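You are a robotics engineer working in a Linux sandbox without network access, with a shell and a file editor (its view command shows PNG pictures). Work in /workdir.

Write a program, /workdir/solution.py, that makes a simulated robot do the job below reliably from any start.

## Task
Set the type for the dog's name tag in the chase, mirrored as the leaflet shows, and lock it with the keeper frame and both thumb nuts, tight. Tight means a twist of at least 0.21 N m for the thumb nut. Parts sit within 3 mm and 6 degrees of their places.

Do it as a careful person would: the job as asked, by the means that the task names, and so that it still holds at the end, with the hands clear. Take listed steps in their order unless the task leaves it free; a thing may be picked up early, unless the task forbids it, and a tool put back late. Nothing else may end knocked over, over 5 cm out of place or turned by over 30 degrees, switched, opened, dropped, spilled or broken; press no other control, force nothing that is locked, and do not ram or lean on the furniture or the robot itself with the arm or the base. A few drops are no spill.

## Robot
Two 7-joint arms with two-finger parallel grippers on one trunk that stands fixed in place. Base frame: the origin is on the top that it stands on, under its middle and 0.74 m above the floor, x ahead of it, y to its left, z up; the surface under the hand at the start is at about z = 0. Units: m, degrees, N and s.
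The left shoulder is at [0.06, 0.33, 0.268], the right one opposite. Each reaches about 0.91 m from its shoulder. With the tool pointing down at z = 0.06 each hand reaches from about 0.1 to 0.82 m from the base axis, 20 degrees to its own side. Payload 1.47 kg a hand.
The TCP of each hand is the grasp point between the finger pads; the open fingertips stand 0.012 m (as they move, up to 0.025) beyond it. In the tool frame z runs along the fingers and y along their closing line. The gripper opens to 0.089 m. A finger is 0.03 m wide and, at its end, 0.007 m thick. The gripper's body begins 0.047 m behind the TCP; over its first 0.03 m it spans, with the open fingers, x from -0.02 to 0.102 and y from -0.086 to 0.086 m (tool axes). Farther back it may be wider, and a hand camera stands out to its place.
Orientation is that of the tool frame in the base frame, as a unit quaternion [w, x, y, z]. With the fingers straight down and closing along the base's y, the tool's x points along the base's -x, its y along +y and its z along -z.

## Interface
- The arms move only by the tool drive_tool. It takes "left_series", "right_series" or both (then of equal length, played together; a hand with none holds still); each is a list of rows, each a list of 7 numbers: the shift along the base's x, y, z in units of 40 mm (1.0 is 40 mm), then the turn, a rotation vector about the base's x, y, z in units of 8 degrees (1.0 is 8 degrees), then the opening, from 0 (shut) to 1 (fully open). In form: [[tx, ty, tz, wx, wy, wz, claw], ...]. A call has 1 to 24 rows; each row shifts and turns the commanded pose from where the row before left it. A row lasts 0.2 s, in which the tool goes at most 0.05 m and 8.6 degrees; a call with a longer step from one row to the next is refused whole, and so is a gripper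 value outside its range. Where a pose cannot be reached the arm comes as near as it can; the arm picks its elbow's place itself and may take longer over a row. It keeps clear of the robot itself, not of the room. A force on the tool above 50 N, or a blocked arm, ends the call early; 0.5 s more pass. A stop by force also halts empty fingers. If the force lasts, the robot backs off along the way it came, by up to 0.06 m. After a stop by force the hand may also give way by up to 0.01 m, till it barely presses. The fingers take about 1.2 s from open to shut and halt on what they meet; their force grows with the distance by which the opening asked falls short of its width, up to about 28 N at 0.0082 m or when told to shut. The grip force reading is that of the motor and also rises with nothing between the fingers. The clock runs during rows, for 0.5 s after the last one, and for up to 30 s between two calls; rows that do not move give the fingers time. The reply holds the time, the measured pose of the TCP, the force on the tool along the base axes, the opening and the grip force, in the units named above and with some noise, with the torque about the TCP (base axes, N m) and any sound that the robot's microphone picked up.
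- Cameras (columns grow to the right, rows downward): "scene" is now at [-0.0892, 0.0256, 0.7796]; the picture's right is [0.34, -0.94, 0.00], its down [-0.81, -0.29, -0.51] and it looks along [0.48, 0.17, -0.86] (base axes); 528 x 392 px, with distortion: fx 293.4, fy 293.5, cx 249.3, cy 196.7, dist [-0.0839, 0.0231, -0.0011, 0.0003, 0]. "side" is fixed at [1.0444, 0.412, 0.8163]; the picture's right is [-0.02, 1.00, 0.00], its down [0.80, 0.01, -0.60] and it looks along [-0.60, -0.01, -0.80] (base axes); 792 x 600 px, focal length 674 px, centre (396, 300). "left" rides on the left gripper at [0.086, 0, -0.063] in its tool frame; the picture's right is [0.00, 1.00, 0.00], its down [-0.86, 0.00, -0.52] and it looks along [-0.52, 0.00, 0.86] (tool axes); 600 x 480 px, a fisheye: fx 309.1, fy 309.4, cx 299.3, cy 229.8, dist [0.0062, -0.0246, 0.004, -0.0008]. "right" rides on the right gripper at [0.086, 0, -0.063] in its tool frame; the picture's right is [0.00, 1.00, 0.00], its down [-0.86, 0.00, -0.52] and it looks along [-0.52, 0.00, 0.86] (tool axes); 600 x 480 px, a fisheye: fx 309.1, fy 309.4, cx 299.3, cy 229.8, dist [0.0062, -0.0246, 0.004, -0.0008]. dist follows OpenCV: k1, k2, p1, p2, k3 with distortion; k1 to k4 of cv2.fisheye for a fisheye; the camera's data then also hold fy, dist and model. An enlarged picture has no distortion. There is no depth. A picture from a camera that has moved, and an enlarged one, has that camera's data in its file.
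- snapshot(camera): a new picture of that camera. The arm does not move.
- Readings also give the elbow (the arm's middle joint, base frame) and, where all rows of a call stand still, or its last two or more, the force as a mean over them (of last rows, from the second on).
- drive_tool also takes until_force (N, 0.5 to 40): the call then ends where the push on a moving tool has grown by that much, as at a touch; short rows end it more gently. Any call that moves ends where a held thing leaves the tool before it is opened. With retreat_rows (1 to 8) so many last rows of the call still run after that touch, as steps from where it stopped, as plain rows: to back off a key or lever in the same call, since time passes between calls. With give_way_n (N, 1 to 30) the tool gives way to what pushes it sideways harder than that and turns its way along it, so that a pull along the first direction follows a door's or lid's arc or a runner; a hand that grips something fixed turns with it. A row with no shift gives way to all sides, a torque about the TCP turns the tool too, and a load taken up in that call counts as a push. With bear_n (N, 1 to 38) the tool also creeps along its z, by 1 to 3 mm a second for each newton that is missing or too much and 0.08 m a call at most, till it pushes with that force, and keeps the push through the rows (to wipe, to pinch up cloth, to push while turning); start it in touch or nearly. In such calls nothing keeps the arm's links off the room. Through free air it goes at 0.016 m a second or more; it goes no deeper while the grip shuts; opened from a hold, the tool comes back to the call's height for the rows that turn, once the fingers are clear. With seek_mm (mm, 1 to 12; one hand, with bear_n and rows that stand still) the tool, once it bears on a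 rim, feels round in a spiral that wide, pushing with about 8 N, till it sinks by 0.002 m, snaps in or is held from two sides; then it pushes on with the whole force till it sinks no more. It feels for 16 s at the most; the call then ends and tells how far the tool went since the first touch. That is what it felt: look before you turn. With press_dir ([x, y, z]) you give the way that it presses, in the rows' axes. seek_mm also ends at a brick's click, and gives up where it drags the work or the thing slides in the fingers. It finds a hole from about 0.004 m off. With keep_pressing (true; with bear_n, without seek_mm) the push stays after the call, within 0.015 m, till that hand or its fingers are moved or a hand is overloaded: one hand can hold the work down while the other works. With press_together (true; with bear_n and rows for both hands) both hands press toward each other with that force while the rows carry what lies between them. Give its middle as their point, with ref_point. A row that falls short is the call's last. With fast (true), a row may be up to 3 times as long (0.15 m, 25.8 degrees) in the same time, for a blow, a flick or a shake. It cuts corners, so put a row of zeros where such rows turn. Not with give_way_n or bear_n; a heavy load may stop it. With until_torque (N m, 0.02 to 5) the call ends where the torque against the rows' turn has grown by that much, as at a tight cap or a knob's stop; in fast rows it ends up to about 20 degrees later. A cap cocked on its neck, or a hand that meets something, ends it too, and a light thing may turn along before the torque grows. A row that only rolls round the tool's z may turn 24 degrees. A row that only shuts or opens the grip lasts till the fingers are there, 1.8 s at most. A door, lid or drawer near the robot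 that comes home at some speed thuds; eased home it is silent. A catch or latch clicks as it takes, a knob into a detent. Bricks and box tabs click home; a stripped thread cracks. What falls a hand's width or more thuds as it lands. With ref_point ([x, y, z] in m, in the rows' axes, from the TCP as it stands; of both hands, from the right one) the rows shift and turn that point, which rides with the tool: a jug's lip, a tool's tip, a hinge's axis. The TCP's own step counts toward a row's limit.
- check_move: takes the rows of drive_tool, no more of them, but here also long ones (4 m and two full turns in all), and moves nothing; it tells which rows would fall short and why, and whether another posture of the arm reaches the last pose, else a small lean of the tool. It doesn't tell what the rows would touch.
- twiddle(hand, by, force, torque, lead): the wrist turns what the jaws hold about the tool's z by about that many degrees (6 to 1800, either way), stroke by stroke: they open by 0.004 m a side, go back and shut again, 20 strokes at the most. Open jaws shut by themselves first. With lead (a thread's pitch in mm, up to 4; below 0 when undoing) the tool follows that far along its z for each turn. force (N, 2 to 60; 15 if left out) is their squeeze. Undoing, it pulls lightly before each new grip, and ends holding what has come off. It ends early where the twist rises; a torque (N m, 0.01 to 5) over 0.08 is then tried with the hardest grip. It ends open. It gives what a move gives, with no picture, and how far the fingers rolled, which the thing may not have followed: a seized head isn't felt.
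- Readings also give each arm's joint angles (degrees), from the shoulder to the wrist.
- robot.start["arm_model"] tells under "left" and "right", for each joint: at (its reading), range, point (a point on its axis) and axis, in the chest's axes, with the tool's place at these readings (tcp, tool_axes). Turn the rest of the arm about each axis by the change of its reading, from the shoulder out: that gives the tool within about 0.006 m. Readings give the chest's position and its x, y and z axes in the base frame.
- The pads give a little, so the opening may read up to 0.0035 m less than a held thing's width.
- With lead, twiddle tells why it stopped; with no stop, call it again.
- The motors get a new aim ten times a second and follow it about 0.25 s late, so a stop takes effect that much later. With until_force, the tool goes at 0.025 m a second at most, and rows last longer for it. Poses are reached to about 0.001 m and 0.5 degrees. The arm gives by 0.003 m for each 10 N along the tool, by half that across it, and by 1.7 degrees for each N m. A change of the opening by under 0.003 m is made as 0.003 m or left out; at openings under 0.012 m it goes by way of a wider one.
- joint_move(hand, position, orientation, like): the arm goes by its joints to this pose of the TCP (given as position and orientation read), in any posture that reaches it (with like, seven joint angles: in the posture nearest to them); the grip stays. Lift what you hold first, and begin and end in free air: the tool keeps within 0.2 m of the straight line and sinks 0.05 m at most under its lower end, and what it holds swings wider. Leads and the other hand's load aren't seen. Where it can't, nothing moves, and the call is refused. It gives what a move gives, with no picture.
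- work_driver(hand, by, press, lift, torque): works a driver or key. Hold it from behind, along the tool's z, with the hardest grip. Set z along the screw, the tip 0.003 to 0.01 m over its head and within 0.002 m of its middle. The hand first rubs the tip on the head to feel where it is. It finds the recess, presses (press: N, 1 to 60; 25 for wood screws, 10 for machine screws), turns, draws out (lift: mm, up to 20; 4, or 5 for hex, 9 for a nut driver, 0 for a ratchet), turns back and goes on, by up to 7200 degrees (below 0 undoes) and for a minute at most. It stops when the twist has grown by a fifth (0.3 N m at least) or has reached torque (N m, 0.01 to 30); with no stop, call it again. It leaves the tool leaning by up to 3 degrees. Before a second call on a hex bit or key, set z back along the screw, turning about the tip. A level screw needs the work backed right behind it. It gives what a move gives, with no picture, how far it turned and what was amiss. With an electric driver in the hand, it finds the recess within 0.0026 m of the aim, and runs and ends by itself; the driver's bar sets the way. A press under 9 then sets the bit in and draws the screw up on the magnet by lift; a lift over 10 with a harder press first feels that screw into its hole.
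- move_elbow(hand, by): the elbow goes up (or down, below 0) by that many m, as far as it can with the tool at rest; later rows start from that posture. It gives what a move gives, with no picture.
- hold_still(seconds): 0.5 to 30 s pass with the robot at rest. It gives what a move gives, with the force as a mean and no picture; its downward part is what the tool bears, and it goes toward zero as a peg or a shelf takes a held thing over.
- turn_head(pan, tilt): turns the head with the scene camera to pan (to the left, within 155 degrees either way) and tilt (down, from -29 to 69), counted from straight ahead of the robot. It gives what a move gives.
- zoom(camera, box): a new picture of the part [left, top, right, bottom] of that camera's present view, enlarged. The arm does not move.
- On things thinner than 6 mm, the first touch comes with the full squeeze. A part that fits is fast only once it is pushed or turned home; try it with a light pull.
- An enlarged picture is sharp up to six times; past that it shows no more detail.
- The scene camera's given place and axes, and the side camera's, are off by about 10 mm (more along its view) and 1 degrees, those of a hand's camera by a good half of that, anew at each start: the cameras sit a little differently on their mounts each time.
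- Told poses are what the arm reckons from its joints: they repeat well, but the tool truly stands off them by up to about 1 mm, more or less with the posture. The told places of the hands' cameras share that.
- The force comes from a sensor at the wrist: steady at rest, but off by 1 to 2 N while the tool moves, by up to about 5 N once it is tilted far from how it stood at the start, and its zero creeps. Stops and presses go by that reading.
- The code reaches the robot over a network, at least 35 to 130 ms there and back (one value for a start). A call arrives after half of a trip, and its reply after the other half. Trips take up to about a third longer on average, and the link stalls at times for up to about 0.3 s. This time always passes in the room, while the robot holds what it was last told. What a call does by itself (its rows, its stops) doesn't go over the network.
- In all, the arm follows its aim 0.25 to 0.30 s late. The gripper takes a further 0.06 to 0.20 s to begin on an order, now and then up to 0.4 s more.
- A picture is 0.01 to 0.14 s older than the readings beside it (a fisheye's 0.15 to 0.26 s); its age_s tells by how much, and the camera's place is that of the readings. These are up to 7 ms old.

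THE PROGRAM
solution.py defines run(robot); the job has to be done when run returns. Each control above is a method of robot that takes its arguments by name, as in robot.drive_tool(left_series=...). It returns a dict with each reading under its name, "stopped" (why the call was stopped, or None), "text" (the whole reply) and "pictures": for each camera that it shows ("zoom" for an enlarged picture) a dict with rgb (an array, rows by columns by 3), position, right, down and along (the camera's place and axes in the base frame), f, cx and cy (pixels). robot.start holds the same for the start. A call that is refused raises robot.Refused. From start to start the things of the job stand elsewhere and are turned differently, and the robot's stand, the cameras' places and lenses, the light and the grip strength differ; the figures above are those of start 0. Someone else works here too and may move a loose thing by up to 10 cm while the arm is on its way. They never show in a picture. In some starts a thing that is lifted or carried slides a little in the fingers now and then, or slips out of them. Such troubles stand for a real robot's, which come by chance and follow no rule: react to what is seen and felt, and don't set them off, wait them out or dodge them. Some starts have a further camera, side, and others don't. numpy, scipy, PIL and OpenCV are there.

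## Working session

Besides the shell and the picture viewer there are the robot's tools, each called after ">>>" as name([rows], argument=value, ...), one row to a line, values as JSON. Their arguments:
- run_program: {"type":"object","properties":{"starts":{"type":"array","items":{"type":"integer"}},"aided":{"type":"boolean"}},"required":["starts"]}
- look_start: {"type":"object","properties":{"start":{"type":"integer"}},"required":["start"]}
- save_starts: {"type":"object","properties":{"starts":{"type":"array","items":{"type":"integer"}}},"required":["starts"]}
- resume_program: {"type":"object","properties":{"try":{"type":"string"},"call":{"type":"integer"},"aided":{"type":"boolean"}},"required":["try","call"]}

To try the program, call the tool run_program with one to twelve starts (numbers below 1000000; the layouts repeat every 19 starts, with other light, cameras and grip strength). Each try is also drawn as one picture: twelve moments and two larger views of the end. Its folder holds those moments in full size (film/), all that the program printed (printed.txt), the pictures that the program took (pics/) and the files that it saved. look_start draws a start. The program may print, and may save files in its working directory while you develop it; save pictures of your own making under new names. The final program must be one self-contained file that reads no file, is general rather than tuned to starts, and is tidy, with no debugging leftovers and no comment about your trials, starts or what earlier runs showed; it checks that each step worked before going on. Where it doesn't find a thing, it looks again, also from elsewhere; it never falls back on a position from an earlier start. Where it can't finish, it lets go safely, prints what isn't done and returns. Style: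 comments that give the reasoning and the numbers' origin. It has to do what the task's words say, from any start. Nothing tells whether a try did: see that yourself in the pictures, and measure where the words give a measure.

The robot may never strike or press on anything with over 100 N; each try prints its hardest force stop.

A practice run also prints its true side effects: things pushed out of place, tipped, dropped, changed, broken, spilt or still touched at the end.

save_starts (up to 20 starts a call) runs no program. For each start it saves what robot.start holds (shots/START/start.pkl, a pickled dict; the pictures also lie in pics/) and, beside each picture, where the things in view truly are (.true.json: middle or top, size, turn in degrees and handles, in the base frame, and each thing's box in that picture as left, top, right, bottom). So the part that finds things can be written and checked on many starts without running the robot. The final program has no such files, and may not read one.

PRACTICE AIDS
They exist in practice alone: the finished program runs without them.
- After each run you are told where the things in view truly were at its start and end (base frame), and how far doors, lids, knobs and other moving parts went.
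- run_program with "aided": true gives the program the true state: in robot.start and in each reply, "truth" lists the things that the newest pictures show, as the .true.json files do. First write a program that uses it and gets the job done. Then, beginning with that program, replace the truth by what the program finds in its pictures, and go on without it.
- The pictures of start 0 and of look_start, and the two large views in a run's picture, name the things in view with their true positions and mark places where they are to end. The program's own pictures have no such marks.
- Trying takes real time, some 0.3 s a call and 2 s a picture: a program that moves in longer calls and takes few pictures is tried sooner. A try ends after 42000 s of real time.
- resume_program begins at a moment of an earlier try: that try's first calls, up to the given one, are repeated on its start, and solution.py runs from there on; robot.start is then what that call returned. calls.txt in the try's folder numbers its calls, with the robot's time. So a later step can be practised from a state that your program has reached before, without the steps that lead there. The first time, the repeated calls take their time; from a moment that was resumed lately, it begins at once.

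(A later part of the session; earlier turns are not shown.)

```bash
cd /workdir && cat src/c_vision.py
```

```text
# ---------------------------------------------------------------- the parts
# Sizes were measured in enlarged hand-camera pictures and by touch. A loose part's frame
# lies in the middle of its underside. The chase's lies in the middle of its top, with x
# along the slot and the red FRONT stripe toward -y; a set block has the chase's axes.

ROW = ('bone', 'E', 'L', 'P', 'A', 'M', 'paw')  # the leaflet's order, seen from the front
WIDTH = {'bone': 25, 'E': 15.5, 'L': 14, 'P': 17, 'A': 19, 'M': 21, 'paw': 22, 'T': 18}
BLOCK_HEIGHT, BODY_DEPTH, FOOT_DEPTH, FOOT_HEIGHT = 35.6, 21.7, 25.7, 9.6
CHASE_HEIGHT, HALF_LENGTH, SLOT_DEPTH, STUD_X, STUD_HEIGHT = 22.0, 113.25, 10.0, 99.75, 22.0
KEEPER_WIDTH, KEEPER_HEIGHT, REST_HEIGHT = 50.0, 8.0, 12.0
NUT_WIDTH, NUT_HEIGHT = 28.0, 14.0

# The raised, mirrored faces as strokes with round ends: (radius, corner, corner, ...).
GLYPHS = {
    'E': [(1.5, (-4.2, 6.8), (4.2, 6.8), (4.2, -6.8), (-4.2, -6.8)), (1.5, (-3.05, 0), (4.2, 0))],
    'L': [(1.5, (3.7, 6.8), (3.7, -6.8), (-3.7, -6.8))],
    'P': [(1.5, (4.55, -6.8), (4.55, 6.8), (-0.6, 6.8), (-2.5, 6.3), (-3.85, 4.9), (-4.35, 3.0),
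           (-3.85, 1.15), (-2.5, -0.25), (-0.6, -0.75), (4.55, -0.75))],
    'A': [(1.5, (-5.8, -6.8), (0, 6.8), (5.8, -6.8)), (1.5, (-4, -2.8), (4, -2.8))],
    'M': [(1.5, (-6.55, -6.8), (-6.55, 6.8), (0, -3.0), (6.55, 6.8), (6.55, -6.8))],
    'T': [(1.5, (-5.15, 6.8), (5.15, 6.8)), (1.5, (0, 6.8), (0, -6.8))],
    'bone': [(3.1, (-6.85, 0), (6.85, 0))] + [(3.07, (x, y), (x, y)) for x in (-6.85, 6.85) for y in (-2.2, 2.2)],
    'paw': [(r, (s * x, y), (s * x, y)) for s in (-1, 1)
            for r, x, y in ((2.3, 2.64, 6.8), (2.2, 6.5, 2.0), (3.85, 0, -1.55), (3.1, 2.85, -4.65))],
}


def glyph_distance(name, xy):
    """Distance from a glyph's outline, below zero inside it."""
    best = np.full(xy.shape[:-1], np.inf)
    for radius, *corners in GLYPHS[name]:
        for a, b in zip(np.array(corners), np.array(corners[1:])):
            t = np.clip((xy - a) @ (b - a) / ((b - a) @ (b - a) + 1e-9), 0, 1)
            best = np.minimum(best, np.linalg.norm(xy - a - t[..., None] * (b - a), axis=-1) - radius)
    return best


def face_pattern(name, per_mm):
    """Points on the top of a block or nut, and how bright each one is."""
    half = (9, 9) if name == 'nut' else (WIDTH[name] / 2 - 0.7, BODY_DEPTH / 2 - 0.6)
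    xy = np.dstack(np.meshgrid(*[np.arange(-int(h * per_mm), int(h * per_mm) + 1) / per_mm for h in half]))
    inside = np.linalg.norm(xy, axis=2) - 3.3 if name == 'nut' else -glyph_distance(name, xy)
    return xy, np.clip(0.5 + inside / 1.2, 0, 1).astype(np.float32)


def glyph_edges(name):
    xy = face_pattern(name, 10)[0]
    distance = glyph_distance(name, xy)
    contours = cv2.findContours((distance < 0).astype(np.uint8), cv2.RETR_LIST, cv2.CHAIN_APPROX_NONE)[0]
    col, row = np.vstack([c[::8, 0] for c in contours]).T
    normal = np.dstack(np.gradient(distance, 0.1)[::-1])[row, col]
    points = xy[row, col] - normal * distance[row, col, None]
    model = np.c_[points, np.full(len(row), BLOCK_HEIGHT), -normal[:, 1], normal[:, 0], 0 * row]
    return model[np.linalg.norm(normal, axis=1) > 0.97]  # leaves out the inner corners


EDGES = {name: glyph_edges(name) for name in GLYPHS}
EDGES['nut'] = np.vstack([circle(3.3, NUT_HEIGHT, 24), circle(13.2, NUT_HEIGHT, 48)])
EDGES['keeper'] = np.vstack([rectangle(HALF_LENGTH, KEEPER_WIDTH / 2, KEEPER_HEIGHT, 36, 10),
                             rectangle(68.4, 11.8, KEEPER_HEIGHT, 20, 8),
                             circle(3.6, KEEPER_HEIGHT, 8, STUD_X), circle(3.6, KEEPER_HEIGHT, 8, -STUD_X)])
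EDGES['chase'] = np.vstack([rectangle(HALF_LENGTH, 35, 0, 40, 14),
                            lines(((-50, -28.1, 0), (50, -28.1, 0), 24), ((-50, -29, 0), (-50, -34, 0), 5),
                                  ((50, -29, 0), (50, -34, 0), 5))])


def size_of(name):
    if name in GLYPHS:
        return WIDTH[name], FOOT_DEPTH, BLOCK_HEIGHT
    return (NUT_WIDTH, NUT_WIDTH, NUT_HEIGHT) if name == 'nut' else (2 * HALF_LENGTH, KEEPER_WIDTH, KEEPER_HEIGHT)


def corners_of(name, pose, margin=0.0):
    x, y, z = size_of(name)
    return apply(pose, grid([-x / 2 - margin, x / 2 + margin], [-y / 2 - margin, y / 2 + margin], [0, z]))


def place_in_row(name):
    """A block's pose in the chase's frame: the row is centred, with 0.15 mm between feet."""
    widths = [WIDTH[n] + 0.15 for n in ROW]
    i = ROW.index(name)
    return shift(sum(widths[:i]) + widths[i] / 2 - sum(widths) / 2, 0, -SLOT_DEPTH)


class Part:
    """A loose thing and where it was last seen."""

    def __init__(self, name, pose, score=1.0):
        self.name, self.pose, self.score = name, pose, score


# ---------------------------------------------------------------- finding them

def hues(view):
    """Per pixel log(red / green) and log(blue / green), less the same for the green table,
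    which takes out the camera's colour cast and the shadows."""
    smooth = np.log(cv2.GaussianBlur(view.rgb, (0, 0), 1.0) + 8)
    hue = smooth[..., ::2] - smooth[..., 1:2]
    greenness = -hue.max(2)
    return hue - np.median(hue[greenness >= np.percentile(greenness, 80)], axis=0)


def colour_masks(view):
    """Which pixels have the colour of the table, of brass, of the keeper and of the stripe."""
    red, blue = hues(view).transpose(2, 0, 1)
    masks = {'table': (np.abs(red) < 0.13) & (np.abs(blue) < 0.25) & (red + blue < 0.2),
             'brass': (red > 0.15) & (red < 0.75) & (red - blue > 0.4),
             'blue': (blue > 0.35) & (blue - red > 0.55),
             'red': (red > 0.5) & (blue > -0.08)}
    return {name: mask.astype(np.float32) for name, mask in masks.items()}


def blobs(mask, plane, per_mm, close=1.0):
    """The patches of a mask made by View.flat: (pose, length, width, area) of each."""
    size = 2 * int(close * per_mm) + 1
    mask = cv2.morphologyEx((mask > 0.5).astype(np.uint8), cv2.MORPH_CLOSE, np.ones((size, size)))
    for contour in cv2.findContours(mask, cv2.RETR_EXTERNAL, cv2.CHAIN_APPROX_SIMPLE)[0]:
        middle, (a, b), angle = cv2.minAreaRect(contour)
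        x, y = (np.array(middle) - len(mask) // 2) / per_mm
        yield (plane @ level(x, y, 0, angle if a >= b else angle + 90), max(a, b) / per_mm,
               min(a, b) / per_mm, cv2.contourArea(contour) / per_mm ** 2)


def peaks(image, floor, radius):
    """Local maxima of a View.flat image, strongest first, in pixels from its middle."""
    image = image.copy()
    while True:
        _, value, _, spot = cv2.minMaxLoc(image)
        if value < floor:
            return
        cv2.circle(image, spot, int(radius), -1.0, -1)
        yield np.array(spot) - len(image) // 2, value


def share_in(view, mask, points):
    return float(view.sample(view.project(points)[None], mask).mean())


PATTERNS = {name: face_pattern(name, 1.5)[1] for name in (*GLYPHS, 'nut')}


def read_glyph(view, plane, half=26):
    """The glyph that best matches near a plane's origin: score, name and its face's pose."""
    wide = view.flat(plane, 1.42 * half, 1.5, view.rgb[..., :2].mean(2))
    middle, keep = len(wide) // 2, int(half * 1.5)
    best = (-1.0, None, None)
    for angle in range(0, 360, 6):
        turned = cv2.warpAffine(wide, cv2.getRotationMatrix2D((middle, middle), angle, 1), wide.shape)
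        turned = turned[middle - keep:middle + keep + 1, middle - keep:middle + keep + 1]
        for name in GLYPHS:
            match = cv2.matchTemplate(turned, PATTERNS[name], cv2.TM_CCOEFF_NORMED)
            _, score, _, spot = cv2.minMaxLoc(match)
            if score > best[0]:
                x, y = (np.array(spot) - np.array(match.shape[::-1]) // 2) / 1.5
                best = score, name, plane @ turn(z=angle) @ shift(x, y)
    return best


def find_blocks(view, masks, centre, half):
    """Standing blocks. The leather tag bears the same signs, but on brown, not on black,
    and has no brass sides; so brass is looked for first and then read."""
    plane = level(*centre, BLOCK_HEIGHT)
    brass = cv2.GaussianBlur(view.flat(plane @ shift(z=-6), half, 1.0, masks['brass']), (0, 0), 8)
    brass[brass < cv2.dilate(brass, np.ones((15, 15)))] = 0
    for spot, _ in peaks(brass, 0.25, 22):
        near = plane @ shift(*spot)
        if share_in(view, masks['brass'], apply(near, circle(42, -10, 24)[:, :3])) > 0.45:
            continue  # the wooden floor
        score, name, face = read_glyph(view, near)
        xy, bright = face_pattern(name, 1.0)
        colours = view.sample(view.project(apply(face, np.dstack([xy, 0 * bright]))))
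        ground, sign = np.median(colours[bright < 0.1], 0), np.median(colours[bright > 0.9], 0)
        if score > 0.6 and ground[0] < 0.62 * sign[0]:
            yield Part(name, face @ shift(z=-BLOCK_HEIGHT), score)


def find_nuts(view, masks, centre, half):
    """A nut is a grey disc with a black hole, and table round it."""
    plane = level(*centre, NUT_HEIGHT)
    grey = view.rgb.mean(2)
    match = cv2.matchTemplate(view.flat(plane, half + 9, 1.5, grey), PATTERNS['nut'], cv2.TM_CCOEFF_NORMED)
    for spot, score in peaks(match, 0.72, 20):
        top = plane @ shift(*spot / 1.5)
        hole, disc, around = (apply(top, circle(r, z, 24)[:, :3]) for r, z in ((1, 0), (9.5, 0), (23, -7)))
        coloured = sum(share_in(view, masks[m], disc) for m in ('table', 'blue', 'red', 'brass'))
        if (share_in(view, grey, hole) < 0.6 * share_in(view, grey, disc) and coloured < 0.3
                and share_in(view, masks['table'], around) > 0.45):
            yield Part('nut', top @ shift(z=-NUT_HEIGHT), score)


def find_keeper(view, masks, centre, half):
    plane = level(*centre, REST_HEIGHT + KEEPER_HEIGHT)
    for pose, length, width, _ in blobs(view.flat(plane, half, 1.0, masks['blue']), plane, 1.0, 4):
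        if 205 < length < 260 and 40 < width < 75:
            yield Part('keeper', pose @ shift(z=-KEEPER_HEIGHT))


def scan(view, centre, half):
    """All loose parts that a picture shows within a square on the table."""
    masks = colour_masks(view)
    return [*find_blocks(view, masks, centre, half), *find_nuts(view, masks, centre, half)]


def find_chase(view, centre, half):
    """The chase's pose from its red stripe; the grey body lies behind the stripe."""
    masks, plane = colour_masks(view), level(*centre, CHASE_HEIGHT)
    body, beyond = grid(range(-100, 101, 20), [-20, 0, 25], [0]), grid(range(-100, 101, 20), [-55, 65], [0])
    best, found = 1.2, None
    for stripe, length, width, _ in blobs(view.flat(plane, half, 1.0, masks['red']), plane, 1.0):
        if 80 < length < 120 and width < 22:
            for flip in (0, 180):
                pose = stripe @ turn(z=flip) @ shift(y=31.5)
                score = (1 - share_in(view, masks['table'] + masks['brass'], apply(pose, body))
                         + share_in(view, masks['table'], apply(pose, beyond)))
                if score > best:
                    best, found = score, pose
    return found


def find_leaflet(view, chase):
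    """The easel's pose: the middle of the sheet's lower edge, with y pointing behind it.
    The sheet (420 wide, rising 265 over 134) is laid where it has most paper just
    inside its outline and table just outside."""
    table = colour_masks(view)['table']
    grey = view.rgb.mean(2)
    paper = np.clip(grey / np.median(grey[table > 0]) - 0.5, 0, 1) * (1 - table)
    contrast = cv2.GaussianBlur(paper - table, (0, 0), 1.0)
    slope = np.array([[1, 0, 0], [0, 134 / 297, 265 / 297], [0, 0, 0]])
    inner = np.vstack([grid(range(-200, 201, 25), [8], [0]), grid([-202, 202], range(20, 291, 30), [0])]) @ slope
    outer = np.vstack([grid(range(-200, 201, 25), [-12], [0]), grid([-222, 222], range(10, 131, 30), [0]) @ slope])

    def score(x, y, yaw):
        spots = grid(x, y, [0])[:, None]
        value = sum(sign * view.sample(view.project(apply(turn(z=yaw), points) + spots), contrast).mean(1)
                    for sign, points in ((1, inner), (-1, outer)))
        return value.max(), *spots[value.argmax(), 0, :2], yaw

    # It faces whoever works at the chase's front.
    _, x, y, yaw = max(score(range(-100, 1000, 10), range(-700, 700, 10), yaw_of(chase) + a) for a in range(-45, 46, 3))
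    fine = np.arange(-15, 16, 3)
    value, x, y, yaw = max(score(x + fine, y + fine, yaw + a) for a in range(-3, 4))
    return level(x, y, 0, yaw) if value > 0.9 else None


def visible_edges(name, pose, view):
    """A part's edge model for one view. A glyph's walls are almost as bright as its
    face, so edges whose wall is turned to the camera are left out."""
    model = EDGES[name]
    if name in GLYPHS:
        sight = apply(inverse(pose), view.pose[:3, 3]) - model[:, :3]
        return model[(sight[:, 0] * model[:, 4] - sight[:, 1] * model[:, 3]) < 0.12 * sight[:, 2]]
    return model


def refine(name, pose, views, spread, reaches):
    """Fit a part to those of its edges that lie within the pictures."""
    sightings = []
    for view in views:
        model = visible_edges(name, pose, view)
        model = model[view.shows(view.project(apply(pose, model[:, :3])), 8)]
        if len(model) >= 10:
            sightings.append((view, model))
    return fit_edges(sightings, pose, spread, reaches) if sightings else (pose, 0.0)
```

```bash
cd /workdir && cat src/d_plan.py; cat dev/util.py dev/r1.py dev/build.sh dev/sum.py dev/mont.py; ls runs runs/* | head -80
```

```text
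# ---------------------------------------------------------------- keeping clear

FINGER_HALF = 15.6
RISE = 62.0        # a load lifted this far passes 14 mm over the set type, the tallest part
TRAVEL_FLOOR = 54.0


class Solid:
    """The convex hull of some points."""

    def __init__(self, points):
        self.planes = np.unique(ConvexHull(points).equations.round(5), axis=0)

    def distance(self, points):
        return (points @ self.planes[:, :3].T + self.planes[:, 3]).max(1)


def box(pose, half_x, half_y, low, high):
    return Solid(apply(pose, grid([-half_x, half_x], [-half_y, half_y], [low, high])))


def post(x, y, radius, low, high):
    return Solid(np.vstack([circle(radius * 1.02, z, 16)[:, :3] for z in (low, high)]) + [x, y, 0])


def easel(leaflet, margin):
    half = 210 + margin
    outline = (-margin, 0), (134 - margin, 265 + margin), (193 + margin, 265 + margin), (193 + margin, 0)
    return Solid(apply(leaflet, [(x, y, z) for x in (-half, half) for y, z in outline]))


def part_solid(part):
    if part.name == 'nut':
        return Solid(apply(part.pose, np.vstack([circle(14.3, z, 16)[:, :3] for z in (0, NUT_HEIGHT)])))
    return Solid(corners_of(part.name, part.pose))


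# The head's mast as the hand cameras show it: foot, joint, pole and the bracket ahead of it.
MAST = [post(0, 0, 50, 0, 42), post(0, 0, 32, 0, 140), post(0, 0, 20, 0, 900), box(shift(20), 45, 24, 85, 135)]


def balls(points, radius):
    return np.c_[points, np.full(len(points), radius)]


# Gripper body, camera with its bracket, and the wrist behind them, in the tool frame.
HAND_BALLS = np.vstack([
    balls(grid([0], [-24, 0, 24], [-80, -110]), 38), balls(grid([0], [0], [-140, -170, -200, -230, -260]), 46),
    balls(grid([88], [0], [-65]), 25), balls(grid([72], [0], [-88]), 12), balls(grid([55], [0], [-108]), 12)])


def finger_balls(opening):
    """Both fingers with their links, in the tool frame."""
    y, tip = opening / 2, tip_reach(opening)
    one = np.vstack([
        balls(grid(np.linspace(-12.1, 12.1, 5), [y + 3.5], tip - np.array([3.5, 10, 20, 32])), 3.5),
        balls(grid([-5, 5], [y + 8], tip - np.array([12, 22, 32])), 4.5),
        balls(grid([-6, 6], [y + 14], [tip - 48]), 11), balls(grid([0], [y / 2 + 48], [tip - 72]), 17)])
    return np.vstack([one, one * [1, -1, 1, 1]])


def carried(pose, spheres):
    return np.c_[apply(pose, spheres[:, :3]), spheres[:, 3]]


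def arm_balls(points, axes):
    """Upper arm, forearm and wrist for the joint places that Kinematics.forward gives."""
    shoulder, elbow, wrist = points[0], points[3], points[4]
    return np.vstack([balls(np.linspace(shoulder, elbow, 6), 62), balls(np.linspace(elbow, wrist, 7)[1:], 58)])


def gap_to(solids, spheres):
    return min([(s.distance(spheres[:, :3]) - spheres[:, 3]).min() for s in solids], default=np.inf)


def gap_between(a, b):
    return (np.linalg.norm(a[:, None, :3] - b[None, :, :3], axis=2) - a[:, 3:] - b[:, 3]).min()


class Room:
    """What the arms have to keep clear of, and the ways round it."""

    def __init__(self, hands):
        self.leaflet = None
        self.tall, self.parked, self.other_arm = {}, {}, {}
        bases = [post(*hand.kinematics.shoulder[:2], radius, 0, high)
                 for hand in hands for radius, high in ((64, 14), (48, 300))]
        self.fixed = MAST + bases
        for hand in hands:
            # Parked high and close in, an arm hides nothing from the head's camera.
            x, y, _ = hand.kinematics.shoulder
            self.parked[hand] = hand.kinematics.solve(level(x, y, 0, -20 * np.sign(y)) @ shift(270, 0, 600) @ DOWN)
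        for hand, other in zip(hands, hands[::-1]):
            tool, points, axes = other.kinematics.forward(self.parked[other])
            self.other_arm[hand] = np.vstack([arm_balls(points, axes), carried(tool, HAND_BALLS),
                                              carried(tool, finger_balls(FULL_OPENING))])

    def gap(self, hand, joints, extra, floor):
        """The least gap of an arm in a posture to anything tall; extra holds the balls of
        the fingers and the load, which like the hand must stay above floor."""
        tool, points, axes = hand.kinematics.forward(joints)
        grip, arm = carried(tool, np.vstack([HAND_BALLS, extra])), arm_balls(points, axes)
        whole = np.vstack([grip, arm])
        return min(gap_to(self.fixed, grip), gap_to(MAST, arm), gap_between(whole, self.other_arm[hand]),
                   gap_to([] if self.leaflet is None else [self.leaflet], whole),
                   (grip[:, 2] - grip[:, 3]).min() - floor)

    def route(self, hand, goal, extra):
        """Postures that lead to goal by straight joint moves, or None."""
        start = hand.joints

        def gap(joints):
            return self.gap(hand, joints, extra, TRAVEL_FLOOR)

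        def free(a, b):
            # Keep 12 mm, or what the ends themselves have.
            need = min(12, gap(a) - 1.5, gap(b) - 1.5)
            count = int(np.abs((b - a) * [2, 2, 2, 2, 1, 1, 0.5]).max() / 5) + 3
            return all(gap(q) >= need for q in np.linspace(a, b, count)[1:-1])

        def length(*path):
            return np.abs(np.diff(path, axis=0) * [1, 1, 1, 1, 0.5, 0.5, 0.3]).sum()

        if free(start, goal):
            return [goal]
        vias = []
        x, y, _ = hand.kinematics.shoulder
        for radius, z in product((200, 270, 350, 450, 560), (130, 220, 330, 450)):
            upright = hand.kinematics.solve(level(x + radius, y, z) @ DOWN)
            if upright is not None:
                for first, last in product((start[0], (start[0] + goal[0]) / 2, goal[0], self.parked[hand][0]),
                                           (start[6], (start[6] + goal[6]) / 2, goal[6])):
                    vias.append(np.r_[first, upright[1:6], last])
        vias = sorted((q for q in vias if gap(q) > 15), key=lambda q: length(start, q, goal))
        near_start, near_goal = [], []
        for via in vias:
            leaves, arrives = free(start, via), free(via, goal)
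            if leaves and arrives:
                return [via, goal]
            near_start += [via] * leaves
            near_goal += [via] * arrives
        for a, b in sorted(product(near_start, near_goal), key=lambda ab: length(start, *ab, goal))[:80]:
            if free(a, b):
                return [a, b, goal]
        return None


def hops(kinematics, start, goal):
    """Split a joint move so that each piece stays well within what joint_move allows
    (200 mm off the straight line, 50 mm under its lower end)."""
    path = np.array([kinematics.forward(q)[0][:3, 3] for q in np.linspace(start, goal, 9)])
    off_line = np.linalg.norm(path - np.linspace(path[0], path[-1], 9), axis=1).max()
    if off_line < 130 and path[:, 2].min() > min(path[0, 2], path[-1, 2]) - 30:
        return [goal]
    middle = (start + goal) / 2
    return hops(kinematics, start, middle) + hops(kinematics, middle, goal)


# ---------------------------------------------------------------- grasps

class Grasp:
    """A way to hold a part. heading: where the camera is, in the part's frame. lean: about
    the closing line, above 0 with the camera up. offset: of the fingers along the heading."""

    def __init__(self, name, heading, lean=0.0, offset=0.0):
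        self.name, self.key = name, (heading, lean, offset)
        if name in GLYPHS:
            # The fingertips stay 4 mm over the foot, and so over the chase.
            self.width, low = (BODY_DEPTH if heading % 180 == 0 else WIDTH[name] - 0.4), FOOT_HEIGHT + 4
        else:
            self.width, low = (NUT_WIDTH, 2.5) if name == 'nut' else (KEEPER_WIDTH, 1.0)
        self.opening = self.width + 13  # room for 6 mm of error a side
        tip = tip_reach(self.width)
        tool = (turn(z=heading) @ shift(offset) @ DOWN @ turn(y=lean)
                @ shift(np.clip(lean / 4, -8, 8), 0, 6 - tip))
        lowest = (carried(tool, finger_balls(self.width))[:, 2] - 3.5).min()
        self.tool = shift(z=low - lowest) @ tool  # in the part's frame
        self.cost = abs(lean) * 0.5 + abs(offset) * 0.2


def fetching_grasps(name):
    """Every grasp that will do for moving a part to a handier spot."""
    leans = 0, 15, -15, 25, 35, 45
    if name in GLYPHS:
        return [Grasp(name, *key) for key in product((0, 90, 180, 270), leans, (0, -7, 7))]
    if name == 'nut':
        return [Grasp(name, *key) for key in product(range(0, 360, 30), leans)]
    return [Grasp(name, *key) for key in product((0, 180), leans[:5], (0, -25, -50, -75, 25, 50, 75))]


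def setting_grasps(name, direction=1):
    """Upright grasps with which a part can go into its place. The fingers are wider than
    a block and sink into its sides, so they must not overhang the block set before it:
    they end 1.5 mm short of that face and overhang the free side instead."""
    if name in GLYPHS:
        offset = 0 if name == ROW[::direction][0] else direction * (FINGER_HALF + 1.5 - WIDTH[name] / 2)
        return [Grasp(name, 0, 0, offset), Grasp(name, 180, 0, -offset)]
    if name == 'nut':
        return [Grasp(name, heading) for heading in range(0, 360, 15)]
    return [Grasp(name, 0), Grasp(name, 180)]

import pickle,glob,json,sys
from sol import *
np.set_printoptions(suppress=True,precision=2,linewidth=160)
def mk(d):
    v=View.__new__(View); v.__dict__.update(d); v.rgb=v.rgb.astype(np.float32); return v
def save(im,n='v'): cv2.imwrite(f'/workdir/dev/{n}.png',np.clip(im,0,255).astype(np.uint8)[...,::-1])
def tile(ims,cols):
    H=max(i.shape[0] for i in ims);W=max(i.shape[1] for i in ims)
    ims=[np.pad(i,((0,H-i.shape[0]),(0,W-i.shape[1]),(0,0))) for i in ims]
    while len(ims)%cols: ims.append(ims[0]*0)
    return np.vstack([np.hstack(ims[k:k+cols]) for k in range(0,len(ims),cols)])
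def truth(s):
    T={}
    for f in glob.glob(f'/workdir/shots/{s%19}/pics/*.true.json'):
        for t in json.load(open(f))['things']: T[(t['name'],tuple(t['centre']))]=t
    out=[]
    for t in T.values():
        n=t['name'].replace(' block','').replace('letter ','').replace('thumb ','').replace(' frame','')
        out.append((n.upper() if len(n)==1 else n,level(t['centre'][0]*1000,t['centre'][1]*1000,t['foot_top_z'][0]*1000,t['yaw'])))
    return out
def start(s): return pickle.load(open(f'/workdir/shots/{s}/start.pkl','rb'))
import pickle
def run(robot):
    np.set_printoptions(suppress=True,precision=2,linewidth=160)
    H={s:Hand(robot,s) for s in('left','right')}; log=[]
    def go(h,T):
        q=h.kinematics.solve(T)
        if q is None: print('noik'); return False
        try: h.swing(q,T)
        except robot.Refused as e: print('REF',e); return False
        h.rest(1); return True
    for s,h in H.items():
        sg=1 if s=='left' else -1
        h.move(shift(z=400-h.pose[2,3])@h.pose)
        go(h,level(60,330*sg,0,-20*sg)@level(270,0,600,0)@DOWN)
        print(h.calibrate(),step_between(CAMERA_MOUNT,h.mount))
    h=H['right']; go(h,level(400,-200,350,20)@DOWN); h.grip(88)
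    tr={t['name']:level(*np.array(t['centre'][:2])*1000,0,t['yaw']) for t in robot.start['truth']}
    T=tr['letter m block']; x,y=T[:2,3]
    if go(h,level(x,y,0,-100)@level(-80,0,95)@DOWN): log.append(('letter m block',h.look(apply(T,grid([-16,16],[-16,16],[0,36]))),T))
    T=tr['letter e block']
    for dx,dy,z in[(-80,0,95),(-80,0,60),(-80,0,140),(0,0,60),(-30,0,60),(-60,70,60),(-60,-70,60)]:
        P=T@level(dx,dy,z)@DOWN
        go(h,P) if z==95 else h.move(P)
        log.append(('E',h.look(apply(T,grid([-16,16],[-16,16],[0,36]))),T))
    h.grip(22)
    def touch(P,n):
        h.move(shift(z=40)@P,P); h.move(shift(z=-15)@P,speed=6,until_force=3); print(n,h.stopped,h.pose[2,3]-tip_reach(h.opening),h.force); h.rest(); print(h.pose[2,3]-tip_reach(h.opening),h.force); h.move(shift(z=60)@P)
    h.move(shift(z=30)@h.pose)
    touch(T@level(50,-30,33)@DOWN,'table')
    h.grip(4); touch(T@level(0,0,36+33)@DOWN,'block'); h.grip(22)
    C=level(517,-66,22,0); h.grip(88)
    for p,yaw,pts in[((C@shift(-20,0,70)),0,grid([-115,-50],[-20,20],[-10,25])),((C@shift(-85,-10,70)),-90,grid([-115,-50],[-20,20],[-10,25])),((C@shift(-60,0,130)),0,grid([50,115],[-20,20],[-10,25]))]:
        if go(h,p@turn(z=yaw)@DOWN):
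            log.append(('chase',h.look(apply(C,pts)),C)); log.append(('chaseall',h.look(apply(C,grid([-120,120],[-40,40],[-20,25]))),C))
    h.grip(50); touch(C@level(0,0,31)@DOWN,'chase'); h.grip(88)
    for P in(level(230,0,200,0)@DOWN@turn(y=-45),level(260,-60,300,0)@DOWN,level(150,-150,150,-60)@DOWN@turn(y=-45)):
        if go(h,P): log.append(('mast',h.look(),None))
    go(h,level(60,-330,0,20)@level(270,0,600,0)@DOWN)
    h=H['left']; h.grip(88); go(h,level(200,130,300,-50)@DOWN)
    for P in(level(150,110,250,40)@DOWN@turn(y=-45),level(0,130,200,70)@DOWN@turn(y=-30),level(0,130,100,70)@DOWN@turn(y=-10)):
        if go(h,P): log.append(('mast',h.look(),None))
    pickle.dump([(n,v.__dict__,T) for n,v,T in log],open('log.pkl','wb'))
#!/bin/bash
cd /workdir; cat src/*.py "$@" > solution.py; python3 -m py_compile solution.py && cat src/*.py > dev/sol.py
import pickle,json,glob,numpy as np,cv2
import sys
for s in map(int,sys.argv[1:]):
    d=pickle.load(open(f'shots/{s}/start.pkl','rb'))
    T={}
    for f in glob.glob(f'shots/{s}/pics/*.true.json'):
        for t in json.load(open(f))['things']:
            T[(t['name'],tuple(t['centre']))]=t
    print('==',s,list(d['pictures']),d['left_position'],d['right_position'],d['head pan, tilt'],d['chest position'],d['arm_model']['left']['point'][0],d['arm_model']['right']['point'][0], d['pictures']['scene']['position'])
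    print('   '+'; '.join(f"{k[0].replace(' block','').replace('letter ','')} {k[1][0]:.2f},{k[1][1]:.2f},{t['foot_top_z'][0]} y{t['yaw']:.0f} s{t['size'][0]}" for k,t in sorted(T.items())))
import sys,cv2,numpy as np
# usage: mont.py out cols height files...
out,cols,H=sys.argv[1],int(sys.argv[2]),int(sys.argv[3])
ims=[]
for f in sys.argv[4:]:
    i=cv2.imread(f); i=cv2.resize(i,(int(i.shape[1]*H/i.shape[0]),H),interpolation=cv2.INTER_CUBIC if H>i.shape[0] else cv2.INTER_AREA)
    cv2.putText(i,f.split('/')[-1][:-4],(3,12),0,0.4,(0,255,255),1); ims.append(i)
W=max(i.shape[1] for i in ims)
ims=[np.pad(i,((0,0),(0,W-i.shape[1]),(0,0))) for i in ims]
while len(ims)%cols: ims.append(ims[0]*0)
cv2.imwrite(out,np.vstack([np.hstack(ims[k:k+cols]) for k in range(0,len(ims),cols)]))
runs:
002_start1
003_start1
005_start1
006_start1
006_start14
006_start2
006_start6
007_start4
008_start4

runs/002_start1:
calls.txt
film.png
printed.txt
solution.py

runs/003_start1:
calls.txt
film.png
printed.txt
solution.py

runs/005_start1:
calls.txt
film.png
log.pkl
printed.txt
solution.py

runs/006_start1:
calls.txt
film.png
log.pkl
printed.txt
solution.py

runs/006_start14:
calls.txt
film.png
log.pkl
printed.txt
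solution.py

runs/006_start2:
calls.txt
film.png
log.pkl
printed.txt
solution.py

runs/006_start6:
calls.txt
film.png
log.pkl
printed.txt
solution.py

runs/007_start4:
calls.txt
film.png
printed.txt
solution.py

runs/008_start4:
calls.txt
film.png
printed.txt
solution.py
```

```bash
cd /workdir && python3 dev/sum.py 0 1 2 3 4 5 6 7 8 9 10 11 12 13 14 15 16 17 18 | cut -c1-700; ls -la start0/pics shots/0 shots/0/pics dev; df -h /workdir | tail -1
```

```text
== 0 ['scene', 'right', 'left', 'side'] [0.4319, 0.4731, 0.26] [0.4561, 0.079, 0.2683] [19.8, 59.2] [0.0001, 0.0, 0.2681] [0.06, 0.33, 0.0] [0.06, -0.33, 0.0] [-0.0892  0.0256  0.7796]
   bone 0.50,0.36,0.0 y32 s0.025; frame rest 0.23,-0.08,0.0 y-139 s0.176; keeper frame 0.23,-0.08,0.012 y-139 s0.227; leaflet 0.57,0.02,0.0 y-138 s0.42; a 0.56,0.56,0.0 y38 s0.019; e 0.53,0.32,0.0 y-17 s0.016; l 0.38,0.13,0.0 y118 s0.014; m 0.78,0.41,0.0 y174 s0.021; p 0.70,0.57,0.0 y64 s0.017; t 0.65,0.40,0.0 y-133 s0.018; paw 0.75,0.35,0.0 y110 s0.022; thumb nut 0.10,0.07,0.0 y13 s0.028; thumb nut 0.52,0.22,0.0 y59 s0.028
== 1 ['scene', 'right', 'left', 'side'] [0.4608, -0.0469, 0.2311] [0.4063, -0.4869, 0.3291] [-12.1, 67.3] [0.0001, -0.0001, 0.268] [0.06, 0.33, 0.0] [0.06, -0.33, 0.0] [-0.0977 -0.0134  0.7698]
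   bone 0.16,-0.26,0.0 y29 s0.025; frame rest 0.53,-0.35,0.0 y-37 s0.176; keeper frame 0.53,-0.35,0.012 y-37 s0.227; leaflet 0.53,-0.02,0.0 y-43 s0.42; a 0.19,0.03,0.0 y-21 s0.019; e -0.00,0.09,0.0 y-114 s0.016; l 0.10,-0.21,0.0 y-108 s0.014; m 0.05,-0.07,0.0 y-105 s0.021; p -0.07,0.07,0.0 y97 s0.017; t 0.10,0.08,0.0 y-43 s0.018; paw 0.34,-0.07,0.0 y-165 s0.022; thumb nut 0.32,-0.13,0.0 y-177 s0.028; thumb nut 0.43,-0.19,0.0 y126 s0.028
== 2 ['scene', 'right', 'left', 'side'] [0.3855, 0.3983, 0.2832] [0.4547, 0.0848, 0.2744] [11.0, 62.8] [-0.0, -0.0, 0.2682] [0.06, 0.33, 0.0] [0.06, -0.33, 0.0] [-0.0896  0.0137  0.7723]
   bone 0.29,0.08,0.0 y5 s0.025; frame rest 0.15,-0.04,0.0 y-126 s0.176; keeper frame 0.15,-0.04,0.012 y-126 s0.227; leaflet 0.59,-0.01,0.0 y-124 s0.42; a 0.52,0.55,0.0 y103 s0.019; e 0.27,0.40,0.0 y-133 s0.016; l 0.60,0.28,0.0 y-110 s0.014; m 0.47,0.38,0.0 y20 s0.021; p 0.36,0.15,0.0 y59 s0.017; t 0.65,0.40,0.0 y-133 s0.018; paw 0.61,0.45,0.0 y44 s0.022; thumb nut 0.17,0.29,0.0 y58 s0.028; thumb nut 0.42,0.20,0.0 y115 s0.028
== 3 ['scene', 'right', 'left', 'side'] [0.4032, 0.3755, 0.3375] [0.4628, 0.0103, 0.3081] [13.0, 60.2] [0.0001, -0.0002, 0.268] [0.06, 0.33, 0.0] [0.06, -0.33, 0.0] [-0.088   0.0166  0.7782]
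   bone 0.56,0.33,0.0 y9 s0.025; frame rest 0.29,0.07,0.0 y-147 s0.176; keeper frame 0.29,0.07,0.012 y-147 s0.227; leaflet 0.63,0.02,0.0 y-136 s0.42; a 0.35,0.35,0.0 y-105 s0.019; e 0.49,0.45,0.0 y141 s0.016; l 0.74,0.35,0.0 y35 s0.014; m 0.51,0.53,0.0 y106 s0.021; p 0.43,0.19,0.0 y139 s0.017; t 0.65,0.40,0.0 y-133 s0.018; paw 0.45,0.10,0.0 y-123 s0.022; thumb nut 0.07,-0.05,0.0 y-141 s0.028; thumb nut 0.33,-0.09,0.0 y101 s0.028
== 4 ['scene', 'right', 'left', 'side'] [0.3717, 0.1231, 0.3585] [0.5494, -0.3305, 0.2158] [-3.7, 56.0] [0.0001, 0.0001, 0.2679] [0.06, 0.33, 0.0] [0.06, -0.33, 0.0] [-0.0807 -0.0052  0.7838]
   bone 0.33,0.00,0.0 y98 s0.025; keeper frame 0.81,-0.01,0.012 y-34 s0.227; leaflet 0.62,0.22,0.0 y-1 s0.42; leather name tag 0.16,0.19,0.0 y6 s0.15; a 0.32,0.06,0.0 y-34 s0.019; e 0.42,-0.16,0.0 y-50 s0.016; l 0.43,0.02,0.0 y-108 s0.014; m 0.21,-0.16,0.0 y60 s0.021; p 0.37,0.04,0.0 y-141 s0.017; t 0.21,0.03,0.0 y2 s0.018; paw 0.26,-0.00,0.0 y0 s0.022; thumb nut 0.49,0.04,0.0 y-136 s0.028; thumb nut 0.73,-0.19,0.0 y-145 s0.028
== 5 ['scene', 'right', 'left', 'side'] [0.4625, 0.017, 0.3264] [0.4298, -0.4753, 0.3091] [-12.0, 64.2] [-0.0, 0.0, 0.2679] [0.06, 0.33, 0.0] [0.06, -0.33, 0.0] [-0.0933 -0.0142  0.7732]
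   bone 0.02,0.14,0.0 y49 s0.025; frame rest 0.52,-0.40,0.0 y-37 s0.176; keeper frame 0.52,-0.40,0.012 y-37 s0.227; leaflet 0.52,0.00,0.0 y-28 s0.42; a 0.15,-0.00,0.0 y133 s0.019; e 0.08,-0.23,0.0 y-45 s0.016; l 0.18,-0.23,0.0 y146 s0.014; m 0.28,-0.13,0.0 y57 s0.021; p 0.14,0.18,0.0 y168 s0.017; paw 0.27,0.14,0.0 y-173 s0.022; thumb nut 0.29,-0.35,0.0 y-172 s0.028; thumb nut 0.41,-0.20,0.0 y116 s0.028
== 6 ['scene', 'right', 'left', 'side'] [0.3844, 0.0753, 0.3512] [0.4019, -0.2282, 0.2652] [4.1, 68.2] [-0.0003, -0.0001, 0.268] [0.06, 0.33, 0.0] [0.06, -0.33, 0.0] [-0.0978  0.0045  0.7687]
   bone 0.12,0.20,0.0 y55 s0.025; frame rest 0.63,-0.38,0.0 y-62 s0.176; keeper frame 0.63,-0.38,0.012 y-62 s0.227; leaflet 0.59,-0.01,0.0 y-33 s0.42; leather name tag 0.25,0.23,0.0 y-39 s0.15; a 0.36,-0.11,0.0 y-57 s0.019; e 0.17,0.00,0.0 y145 s0.016; l 0.25,0.03,0.0 y-64 s0.014; m 0.15,-0.13,0.0 y-171 s0.021; p -0.03,0.11,0.0 y100 s0.017; t 0.17,0.08,0.0 y-43 s0.018; paw 0.23,0.14,0.0 y-105 s0.022; thumb nut 0.42,-0.19,0.0 y179 s0.028; thumb nut 0.45,-0.32,0.0 y-131 s0.028
== 7 ['scene', 'right', 'left', 'side'] [0.4253, 0.5031, 0.3412] [0.3888, 0.0484, 0.3086] [12.1, 61.6] [-0.0001, -0.0001, 0.268] [0.06, 0.33, 0.0] [0.06, -0.33, 0.0] [-0.0895  0.0151  0.7765]
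   bone 0.47,0.50,0.0 y42 s0.025; frame rest 0.17,-0.02,0.0 y-145 s0.176; keeper frame 0.17,-0.02,0.012 y-145 s0.227; leaflet 0.59,-0.03,0.0 y-133 s0.42; a 0.58,0.56,0.0 y157 s0.019; e 0.48,0.24,0.0 y137 s0.016; l 0.51,0.38,0.0 y-139 s0.014; m 0.69,0.42,0.0 y173 s0.021; p 0.54,0.30,0.0 y-107 s0.017; t 0.65,0.40,0.0 y-133 s0.018; paw 0.58,0.39,0.0 y86 s0.022; thumb nut 0.27,-0.10,0.0 y-119 s0.028; thumb nut 0.51,0.11,0.0 y25 s0.028
== 8 ['scene', 'right', 'left', 'side'] [0.4621, -0.0207, 0.2571] [0.4086, -0.4668, 0.2813] [-23.2, 62.6] [-0.0001, 0.0001, 0.268] [0.06, 0.33, 0.0] [0.06, -0.33, 0.0] [-0.0952 -0.0277  0.7752]
   bone 0.29,-0.30,0.0 y176 s0.025; frame rest 0.66,-0.28,0.0 y-49 s0.176; keeper frame 0.66,-0.28,0.012 y-49 s0.227; leaflet 0.60,0.02,0.0 y-48 s0.42; leather name tag 0.25,0.23,0.0 y-39 s0.15; a 0.38,-0.01,0.0 y-33 s0.019; e 0.13,-0.06,0.0 y-10 s0.016; l 0.41,-0.13,0.0 y19 s0.014; m 0.47,-0.32,0.0 y-125 s0.021; p 0.29,0.08,0.0 y27 s0.017; t 0.17,0.08,0.0 y-43 s0.018; paw 0.06,-0.10,0.0 y136 s0.022; thumb nut 0.43,-0.05,0.0 y46 s0.028; thumb nut 0.44,-0.46,0.0 y62 s0.028
== 9 ['scene', 'right', 'left', 'side'] [0.4254, 0.458, 0.3581] [0.4593, 0.0568, 0.2705] [10.9, 61.1] [-0.0001, -0.0, 0.2681] [0.06, 0.33, 0.0] [0.06, -0.33, 0.0] [-0.0886  0.0138  0.7771]
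   bone 0.57,0.34,0.0 y-143 s0.025; frame rest 0.19,0.01,0.0 y-140 s0.176; keeper frame 0.19,0.01,0.012 y-140 s0.227; leaflet 0.55,-0.01,0.0 y-145 s0.42; a 0.54,0.51,0.0 y-33 s0.019; e 0.55,0.22,0.0 y128 s0.016; l 0.49,0.18,0.0 y-44 s0.014; m 0.45,0.14,0.0 y-85 s0.021; p 0.79,0.48,0.0 y-40 s0.017; t 0.65,0.40,0.0 y-133 s0.018; paw 0.68,0.34,0.0 y118 s0.022; thumb nut 0.13,0.14,0.0 y171 s0.028; thumb nut 0.37,0.11,0.0 y131 s0.028
== 10 ['scene', 'right', 'left', 'side'] [0.5259, 0.0671, 0.3574] [0.4996, -0.366, 0.2599] [-2.6, 63.0] [0.0, -0.0, 0.268] [0.06, 0.33, 0.0] [0.06, -0.33, 0.0] [-0.09   -0.0032  0.7747]
   bone 0.11,0.04,0.0 y53 s0.025; frame rest 0.55,-0.36,0.0 y-32 s0.176; keeper frame 0.55,-0.36,0.012 y-32 s0.227; leaflet 0.56,0.06,0.0 y-47 s0.42; a 0.39,-0.08,0.0 y162 s0.019; e 0.16,0.02,0.0 y180 s0.016; l 0.34,0.05,0.0 y132 s0.014; m 0.07,0.14,0.0 y-34 s0.021; p 0.52,-0.21,0.0 y-34 s0.017; paw 0.28,-0.06,0.0 y119 s0.022; thumb nut 0.37,-0.13,0.0 y-56 s0.028; thumb nut 0.45,-0.14,0.0 y118 s0.028
== 11 ['scene', 'right', 'left', 'side'] [0.3895, 0.0394, 0.3077] [0.2769, -0.6668, 0.288] [-16.0, 60.5] [-0.0001, -0.0001, 0.2681] [0.06, 0.33, 0.0] [0.06, -0.33, 0.0] [-0.0892 -0.0204  0.7779]
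   bone 0.26,-0.02,0.0 y-66 s0.025; keeper frame 0.61,-0.33,0.012 y-42 s0.227; leaflet 0.51,0.03,0.0 y-40 s0.42; leather name tag 0.25,0.23,0.0 y-39 s0.15; a 0.17,0.14,0.0 y-110 s0.019; e 0.12,-0.11,0.0 y55 s0.016; l 0.11,0.03,0.0 y174 s0.014; m 0.20,-0.04,0.0 y-130 s0.021; p 0.34,-0.04,0.0 y-152 s0.017; t 0.17,0.08,0.0 y-43 s0.018; paw 0.23,0.08,0.0 y-102 s0.022; thumb nut 0.40,-0.16,0.0 y-80 s0.028; thumb nut 0.56,-0.44,0.0 y5 s0.028
== 12 ['scene', 'right', 'left', 'side'] [0.3898, 0.0353, 0.29] [0.4806, -0.4379, 0.3157] [-10.4, 60.5] [-0.0001, 0.0001, 0.2679] [0.06, 0.33, 0.0] [0.06, -0.33, 0.0] [-0.0877 -0.0133  0.7778]
   bone 0.20,-0.18,0.0 y-129 s0.025; frame rest 0.65,-0.35,0.0 y-12 s0.176; keeper frame 0.65,-0.35,0.012 y-12 s0.227; leaflet 0.57,0.01,0.0 y-48 s0.42; leather name tag 0.25,0.23,0.0 y-39 s0.15; a 0.23,-0.07,0.0 y151 s0.019; e 0.13,-0.03,0.0 y-149 s0.016; l 0.27,0.03,0.0 y-98 s0.014; m 0.40,-0.11,0.0 y49 s0.021; p 0.25,-0.23,0.0 y-115 s0.017; t 0.17,0.08,0.0 y-43 s0.018; paw 0.31,-0.08,0.0 y128 s0.022; thumb nut 0.45,-0.23,0.0 y42 s0.028; thumb nut 0.45,-0.35,0.0 y-32 s0.028
== 13 ['scene', 'right', 'left', 'side'] [0.3859, 0.0672, 0.3178] [0.3742, -0.2725, 0.3301] [-16.4, 61.2] [-0.0, -0.0002, 0.2681] [0.06, 0.33, 0.0] [0.06, -0.33, 0.0] [-0.0904 -0.0206  0.7769]
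   bone 0.20,-0.02,0.0 y71 s0.025; frame rest 0.65,-0.29,0.0 y-39 s0.176; keeper frame 0.65,-0.29,0.012 y-39 s0.227; leaflet 0.57,0.05,0.0 y-48 s0.42; leather name tag 0.25,0.23,0.0 y-39 s0.15; a 0.31,0.09,0.0 y-161 s0.019; e 0.34,-0.05,0.0 y172 s0.016; l 0.19,0.12,0.0 y94 s0.014; m 0.13,0.13,0.0 y21 s0.021; p 0.30,-0.08,0.0 y-89 s0.017; t 0.17,0.08,0.0 y-43 s0.018; paw 0.38,-0.14,0.0 y-155 s0.022; thumb nut 0.49,-0.14,0.0 y-55 s0.028; thumb nut 0.60,-0.48,0.0 y-156 s0.028
== 14 ['scene', 'right', 'left', 'side'] [0.4212, 0.192, 0.2843] [0.4005, -0.2318, 0.273] [-16.6, 57.5] [0.0001, 0.0001, 0.268] [0.06, 0.33, 0.0] [0.06, -0.33, 0.0] [-0.0857 -0.0221  0.7817]
   bone 0.49,0.13,0.0 y3 s0.025; keeper frame 0.82,0.03,0.012 y6 s0.227; leaflet 0.76,0.25,0.0 y-8 s0.42; leather name tag 0.26,0.19,0.0 y6 s0.15; a 0.34,-0.15,0.0 y176 s0.019; e 0.41,-0.08,0.0 y-167 s0.016; l 0.52,-0.12,0.0 y-11 s0.014; m 0.29,-0.21,0.0 y-44 s0.021; p 0.46,0.01,0.0 y-25 s0.017; t 0.31,0.03,0.0 y2 s0.018; paw 0.63,0.01,0.0 y146 s0.022; thumb nut 0.55,0.02,0.0 y-156 s0.028; thumb nut 0.89,-0.19,0.0 y109 s0.028
== 15 ['scene', 'right', 'left', 'side'] [0.3902, 0.03, 0.2945] [0.393, -0.2452, 0.3154] [-2.7, 62.8] [-0.0, -0.0001, 0.268] [0.06, 0.33, 0.0] [0.06, -0.33, 0.0] [-0.0898 -0.0033  0.775 ]
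   bone 0.15,0.15,0.0 y22 s0.025; frame rest 0.53,-0.27,0.0 y-65 s0.176; keeper frame 0.53,-0.27,0.012 y-65 s0.227; leaflet 0.58,0.01,0.0 y-49 s0.42; leather name tag 0.25,0.23,0.0 y-39 s0.15; a 0.12,0.08,0.0 y26 s0.019; e 0.02,-0.10,0.0 y123 s0.016; l 0.26,0.15,0.0 y-47 s0.014; m 0.22,-0.09,0.0 y151 s0.021; p 0.20,-0.19,0.0 y-68 s0.017; t 0.17,0.08,0.0 y-43 s0.018; paw 0.11,-0.18,0.0 y-173 s0.022; thumb nut 0.28,-0.30,0.0 y44 s0.028; thumb nut 0.75,-0.27,0.0 y113 s0.028
== 16 ['scene', 'right', 'left', 'side'] [0.389, 0.0472, 0.3211] [0.489, -0.4163, 0.2759] [-9.4, 65.7] [0.0001, -0.0, 0.2679] [0.06, 0.33, 0.0] [0.06, -0.33, 0.0] [-0.0949 -0.0108  0.7715]
   bone 0.12,0.03,0.0 y-150 s0.025; frame rest 0.56,-0.33,0.0 y-53 s0.176; keeper frame 0.56,-0.33,0.012 y-53 s0.227; leaflet 0.49,0.05,0.0 y-39 s0.42; leather name tag 0.18,0.23,0.0 y-39 s0.15; a 0.23,-0.06,0.0 y70 s0.019; e 0.01,-0.17,0.0 y108 s0.016; l 0.30,-0.14,0.0 y33 s0.014; m 0.19,0.02,0.0 y21 s0.021; p -0.03,0.11,0.0 y-116 s0.017; t 0.10,0.08,0.0 y-43 s0.018; paw 0.33,-0.08,0.0 y-127 s0.022; thumb nut 0.40,-0.23,0.0 y-164 s0.028; thumb nut 0.43,-0.14,0.0 y-132 s0.028
== 17 ['scene', 'right', 'left', 'side'] [0.4623, -0.0183, 0.3564] [0.3152, -0.4278, 0.2725] [-1.0, 63.2] [0.0, -0.0001, 0.268] [0.06, 0.33, 0.0] [0.06, -0.33, 0.0] [-0.0904 -0.0011  0.7744]
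   bone 0.15,0.03,0.0 y-91 s0.025; frame rest 0.61,-0.40,0.0 y-57 s0.176; keeper frame 0.61,-0.40,0.012 y-57 s0.227; leaflet 0.52,0.02,0.0 y-38 s0.42; a 0.13,-0.12,0.0 y-49 s0.019; e 0.15,0.14,0.0 y74 s0.016; l 0.18,-0.02,0.0 y1 s0.014; m 0.40,-0.34,0.0 y-167 s0.021; p 0.28,-0.08,0.0 y86 s0.017; paw 0.22,-0.17,0.0 y34 s0.022; thumb nut 0.28,-0.28,0.0 y62 s0.028; thumb nut 0.49,-0.29,0.0 y-134 s0.028
== 18 ['scene', 'right', 'left', 'side'] [0.4621, -0.024, 0.3293] [0.3596, -0.46, 0.3251] [-19.8, 63.2] [0.0, -0.0001, 0.2682] [0.06, 0.33, 0.0] [0.06, -0.33, 0.0] [-0.0944 -0.0235  0.7744]
   bone 0.45,-0.20,0.0 y167 s0.025; frame rest 0.63,-0.35,0.0 y-46 s0.176; keeper frame 0.63,-0.35,0.012 y-46 s0.227; leaflet 0.53,0.04,0.0 y-58 s0.42; a 0.20,-0.04,0.0 y107 s0.019; e 0.33,-0.08,0.0 y-121 s0.016; l 0.27,-0.06,0.0 y116 s0.014; m 0.31,-0.01,0.0 y133 s0.021; p 0.10,0.04,0.0 y179 s0.017; t 0.17,0.08,0.0 y-43 s0.018; paw 0.39,-0.06,0.0 y118 s0.022; thumb nut 0.41,-0.44,0.0 y-51 s0.028; thumb nut 0.49,-0.32,0.0 y-1 s0.028
dev:
total 10352
drwxr-xr-x 2 agent agent    4096 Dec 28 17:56 .
drwxr-xr-x 9 agent agent    4096 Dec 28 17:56 ..
-rw-r--r-- 1 agent agent    3007 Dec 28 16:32 base0.py
-rwxr-xr-x 1 agent agent     121 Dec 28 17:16 build.sh
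-rw-r--r-- 1 agent agent     633 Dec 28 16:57 fing.pkl
-rw-r--r-- 1 agent agent    3011 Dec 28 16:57 fing.py
-rw-r--r-- 1 agent agent    2161 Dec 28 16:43 geo.py
-rw-r--r-- 1 agent agent    2244 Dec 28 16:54 geo2.py
-rw-r--r-- 1 agent agent 2738615 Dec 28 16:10 m0.png
-rw-r--r-- 1 agent agent 2734234 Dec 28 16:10 m1.png
-rw-r--r-- 1 agent agent     595 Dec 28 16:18 mont.py
-rw-r--r-- 1 agent agent    2642 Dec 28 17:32 r1.py
-rw-r--r-- 1 agent agent   40656 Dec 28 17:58 sol.py
-rw-r--r-- 1 agent agent     710 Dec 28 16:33 sum.py
-rw-r--r-- 1 agent agent    1559 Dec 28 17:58 t.py
-rw-r--r-- 1 agent agent    1135 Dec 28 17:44 util.py
-rw-r--r-- 1 agent agent 2804535 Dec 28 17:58 v.png
-rw-r--r-- 1 agent agent 2212098 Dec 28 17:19 v2.png
-rw-r--r-- 1 agent agent     208 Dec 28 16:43 x0.npy
-rw-r--r-- 1 agent agent     232 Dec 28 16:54 x1.npy

shots/0:
total 3704
drwxr-xr-x  3 agent agent    4096 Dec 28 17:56 .
drwxr-xr-x 24 agent agent    4096 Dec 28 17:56 ..
drwxr-xr-x  2 agent agent    4096 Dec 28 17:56 pics
-rw-r--r--  1 agent agent 3779947 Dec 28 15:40 start.pkl

shots/0/pics:
total 1732
drwxr-xr-x 2 agent agent   4096 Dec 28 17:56 .
drwxr-xr-x 3 agent agent   4096 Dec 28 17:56 ..
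-rw-r--r-- 1 agent agent    273 Jan  1  1970 000_left.json
-rw-r--r-- 1 agent agent 336667 Jan  1  1970 000_left.png
-rw-r--r-- 1 agent agent   2218 Jan  1  1970 000_left.true.json
-rw-r--r-- 1 agent agent    272 Jan  1  1970 000_right.json
-rw-r--r-- 1 agent agent 386120 Jan  1  1970 000_right.png
-rw-r--r-- 1 agent agent   2193 Jan  1  1970 000_right.true.json
-rw-r--r-- 1 agent agent    277 Jan  1  1970 000_scene.json
-rw-r--r-- 1 agent agent 307712 Jan  1  1970 000_scene.png
-rw-r--r-- 1 agent agent   2249 Jan  1  1970 000_scene.true.json
-rw-r--r-- 1 agent agent    195 Jan  1  1970 000_side.json
-rw-r--r-- 1 agent agent 689786 Jan  1  1970 000_side.png
-rw-r--r-- 1 agent agent   2252 Jan  1  1970 000_side.true.json

start0/pics:
total 1724
drwxr-xr-x 2 agent agent   4096 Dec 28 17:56 .
drwxr-xr-x 3 agent agent   4096 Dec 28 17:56 ..
-rw-r--r-- 1 agent agent    273 Jan  1  1970 000_left.json
-rw-r--r-- 1 agent agent 345693 Jan  1  1970 000_left.png
-rw-r--r-- 1 agent agent    272 Jan  1  1970 000_right.json
-rw-r--r-- 1 agent agent 393041 Jan  1  1970 000_right.png
-rw-r--r-- 1 agent agent    277 Jan  1  1970 000_scene.json
-rw-r--r-- 1 agent agent 311477 Jan  1  1970 000_scene.png
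-rw-r--r-- 1 agent agent    195 Jan  1  1970 000_side.json
-rw-r--r-- 1 agent agent 681133 Jan  1  1970 000_side.png
/dev/vda        252G  1.6G   80G   2% /
```

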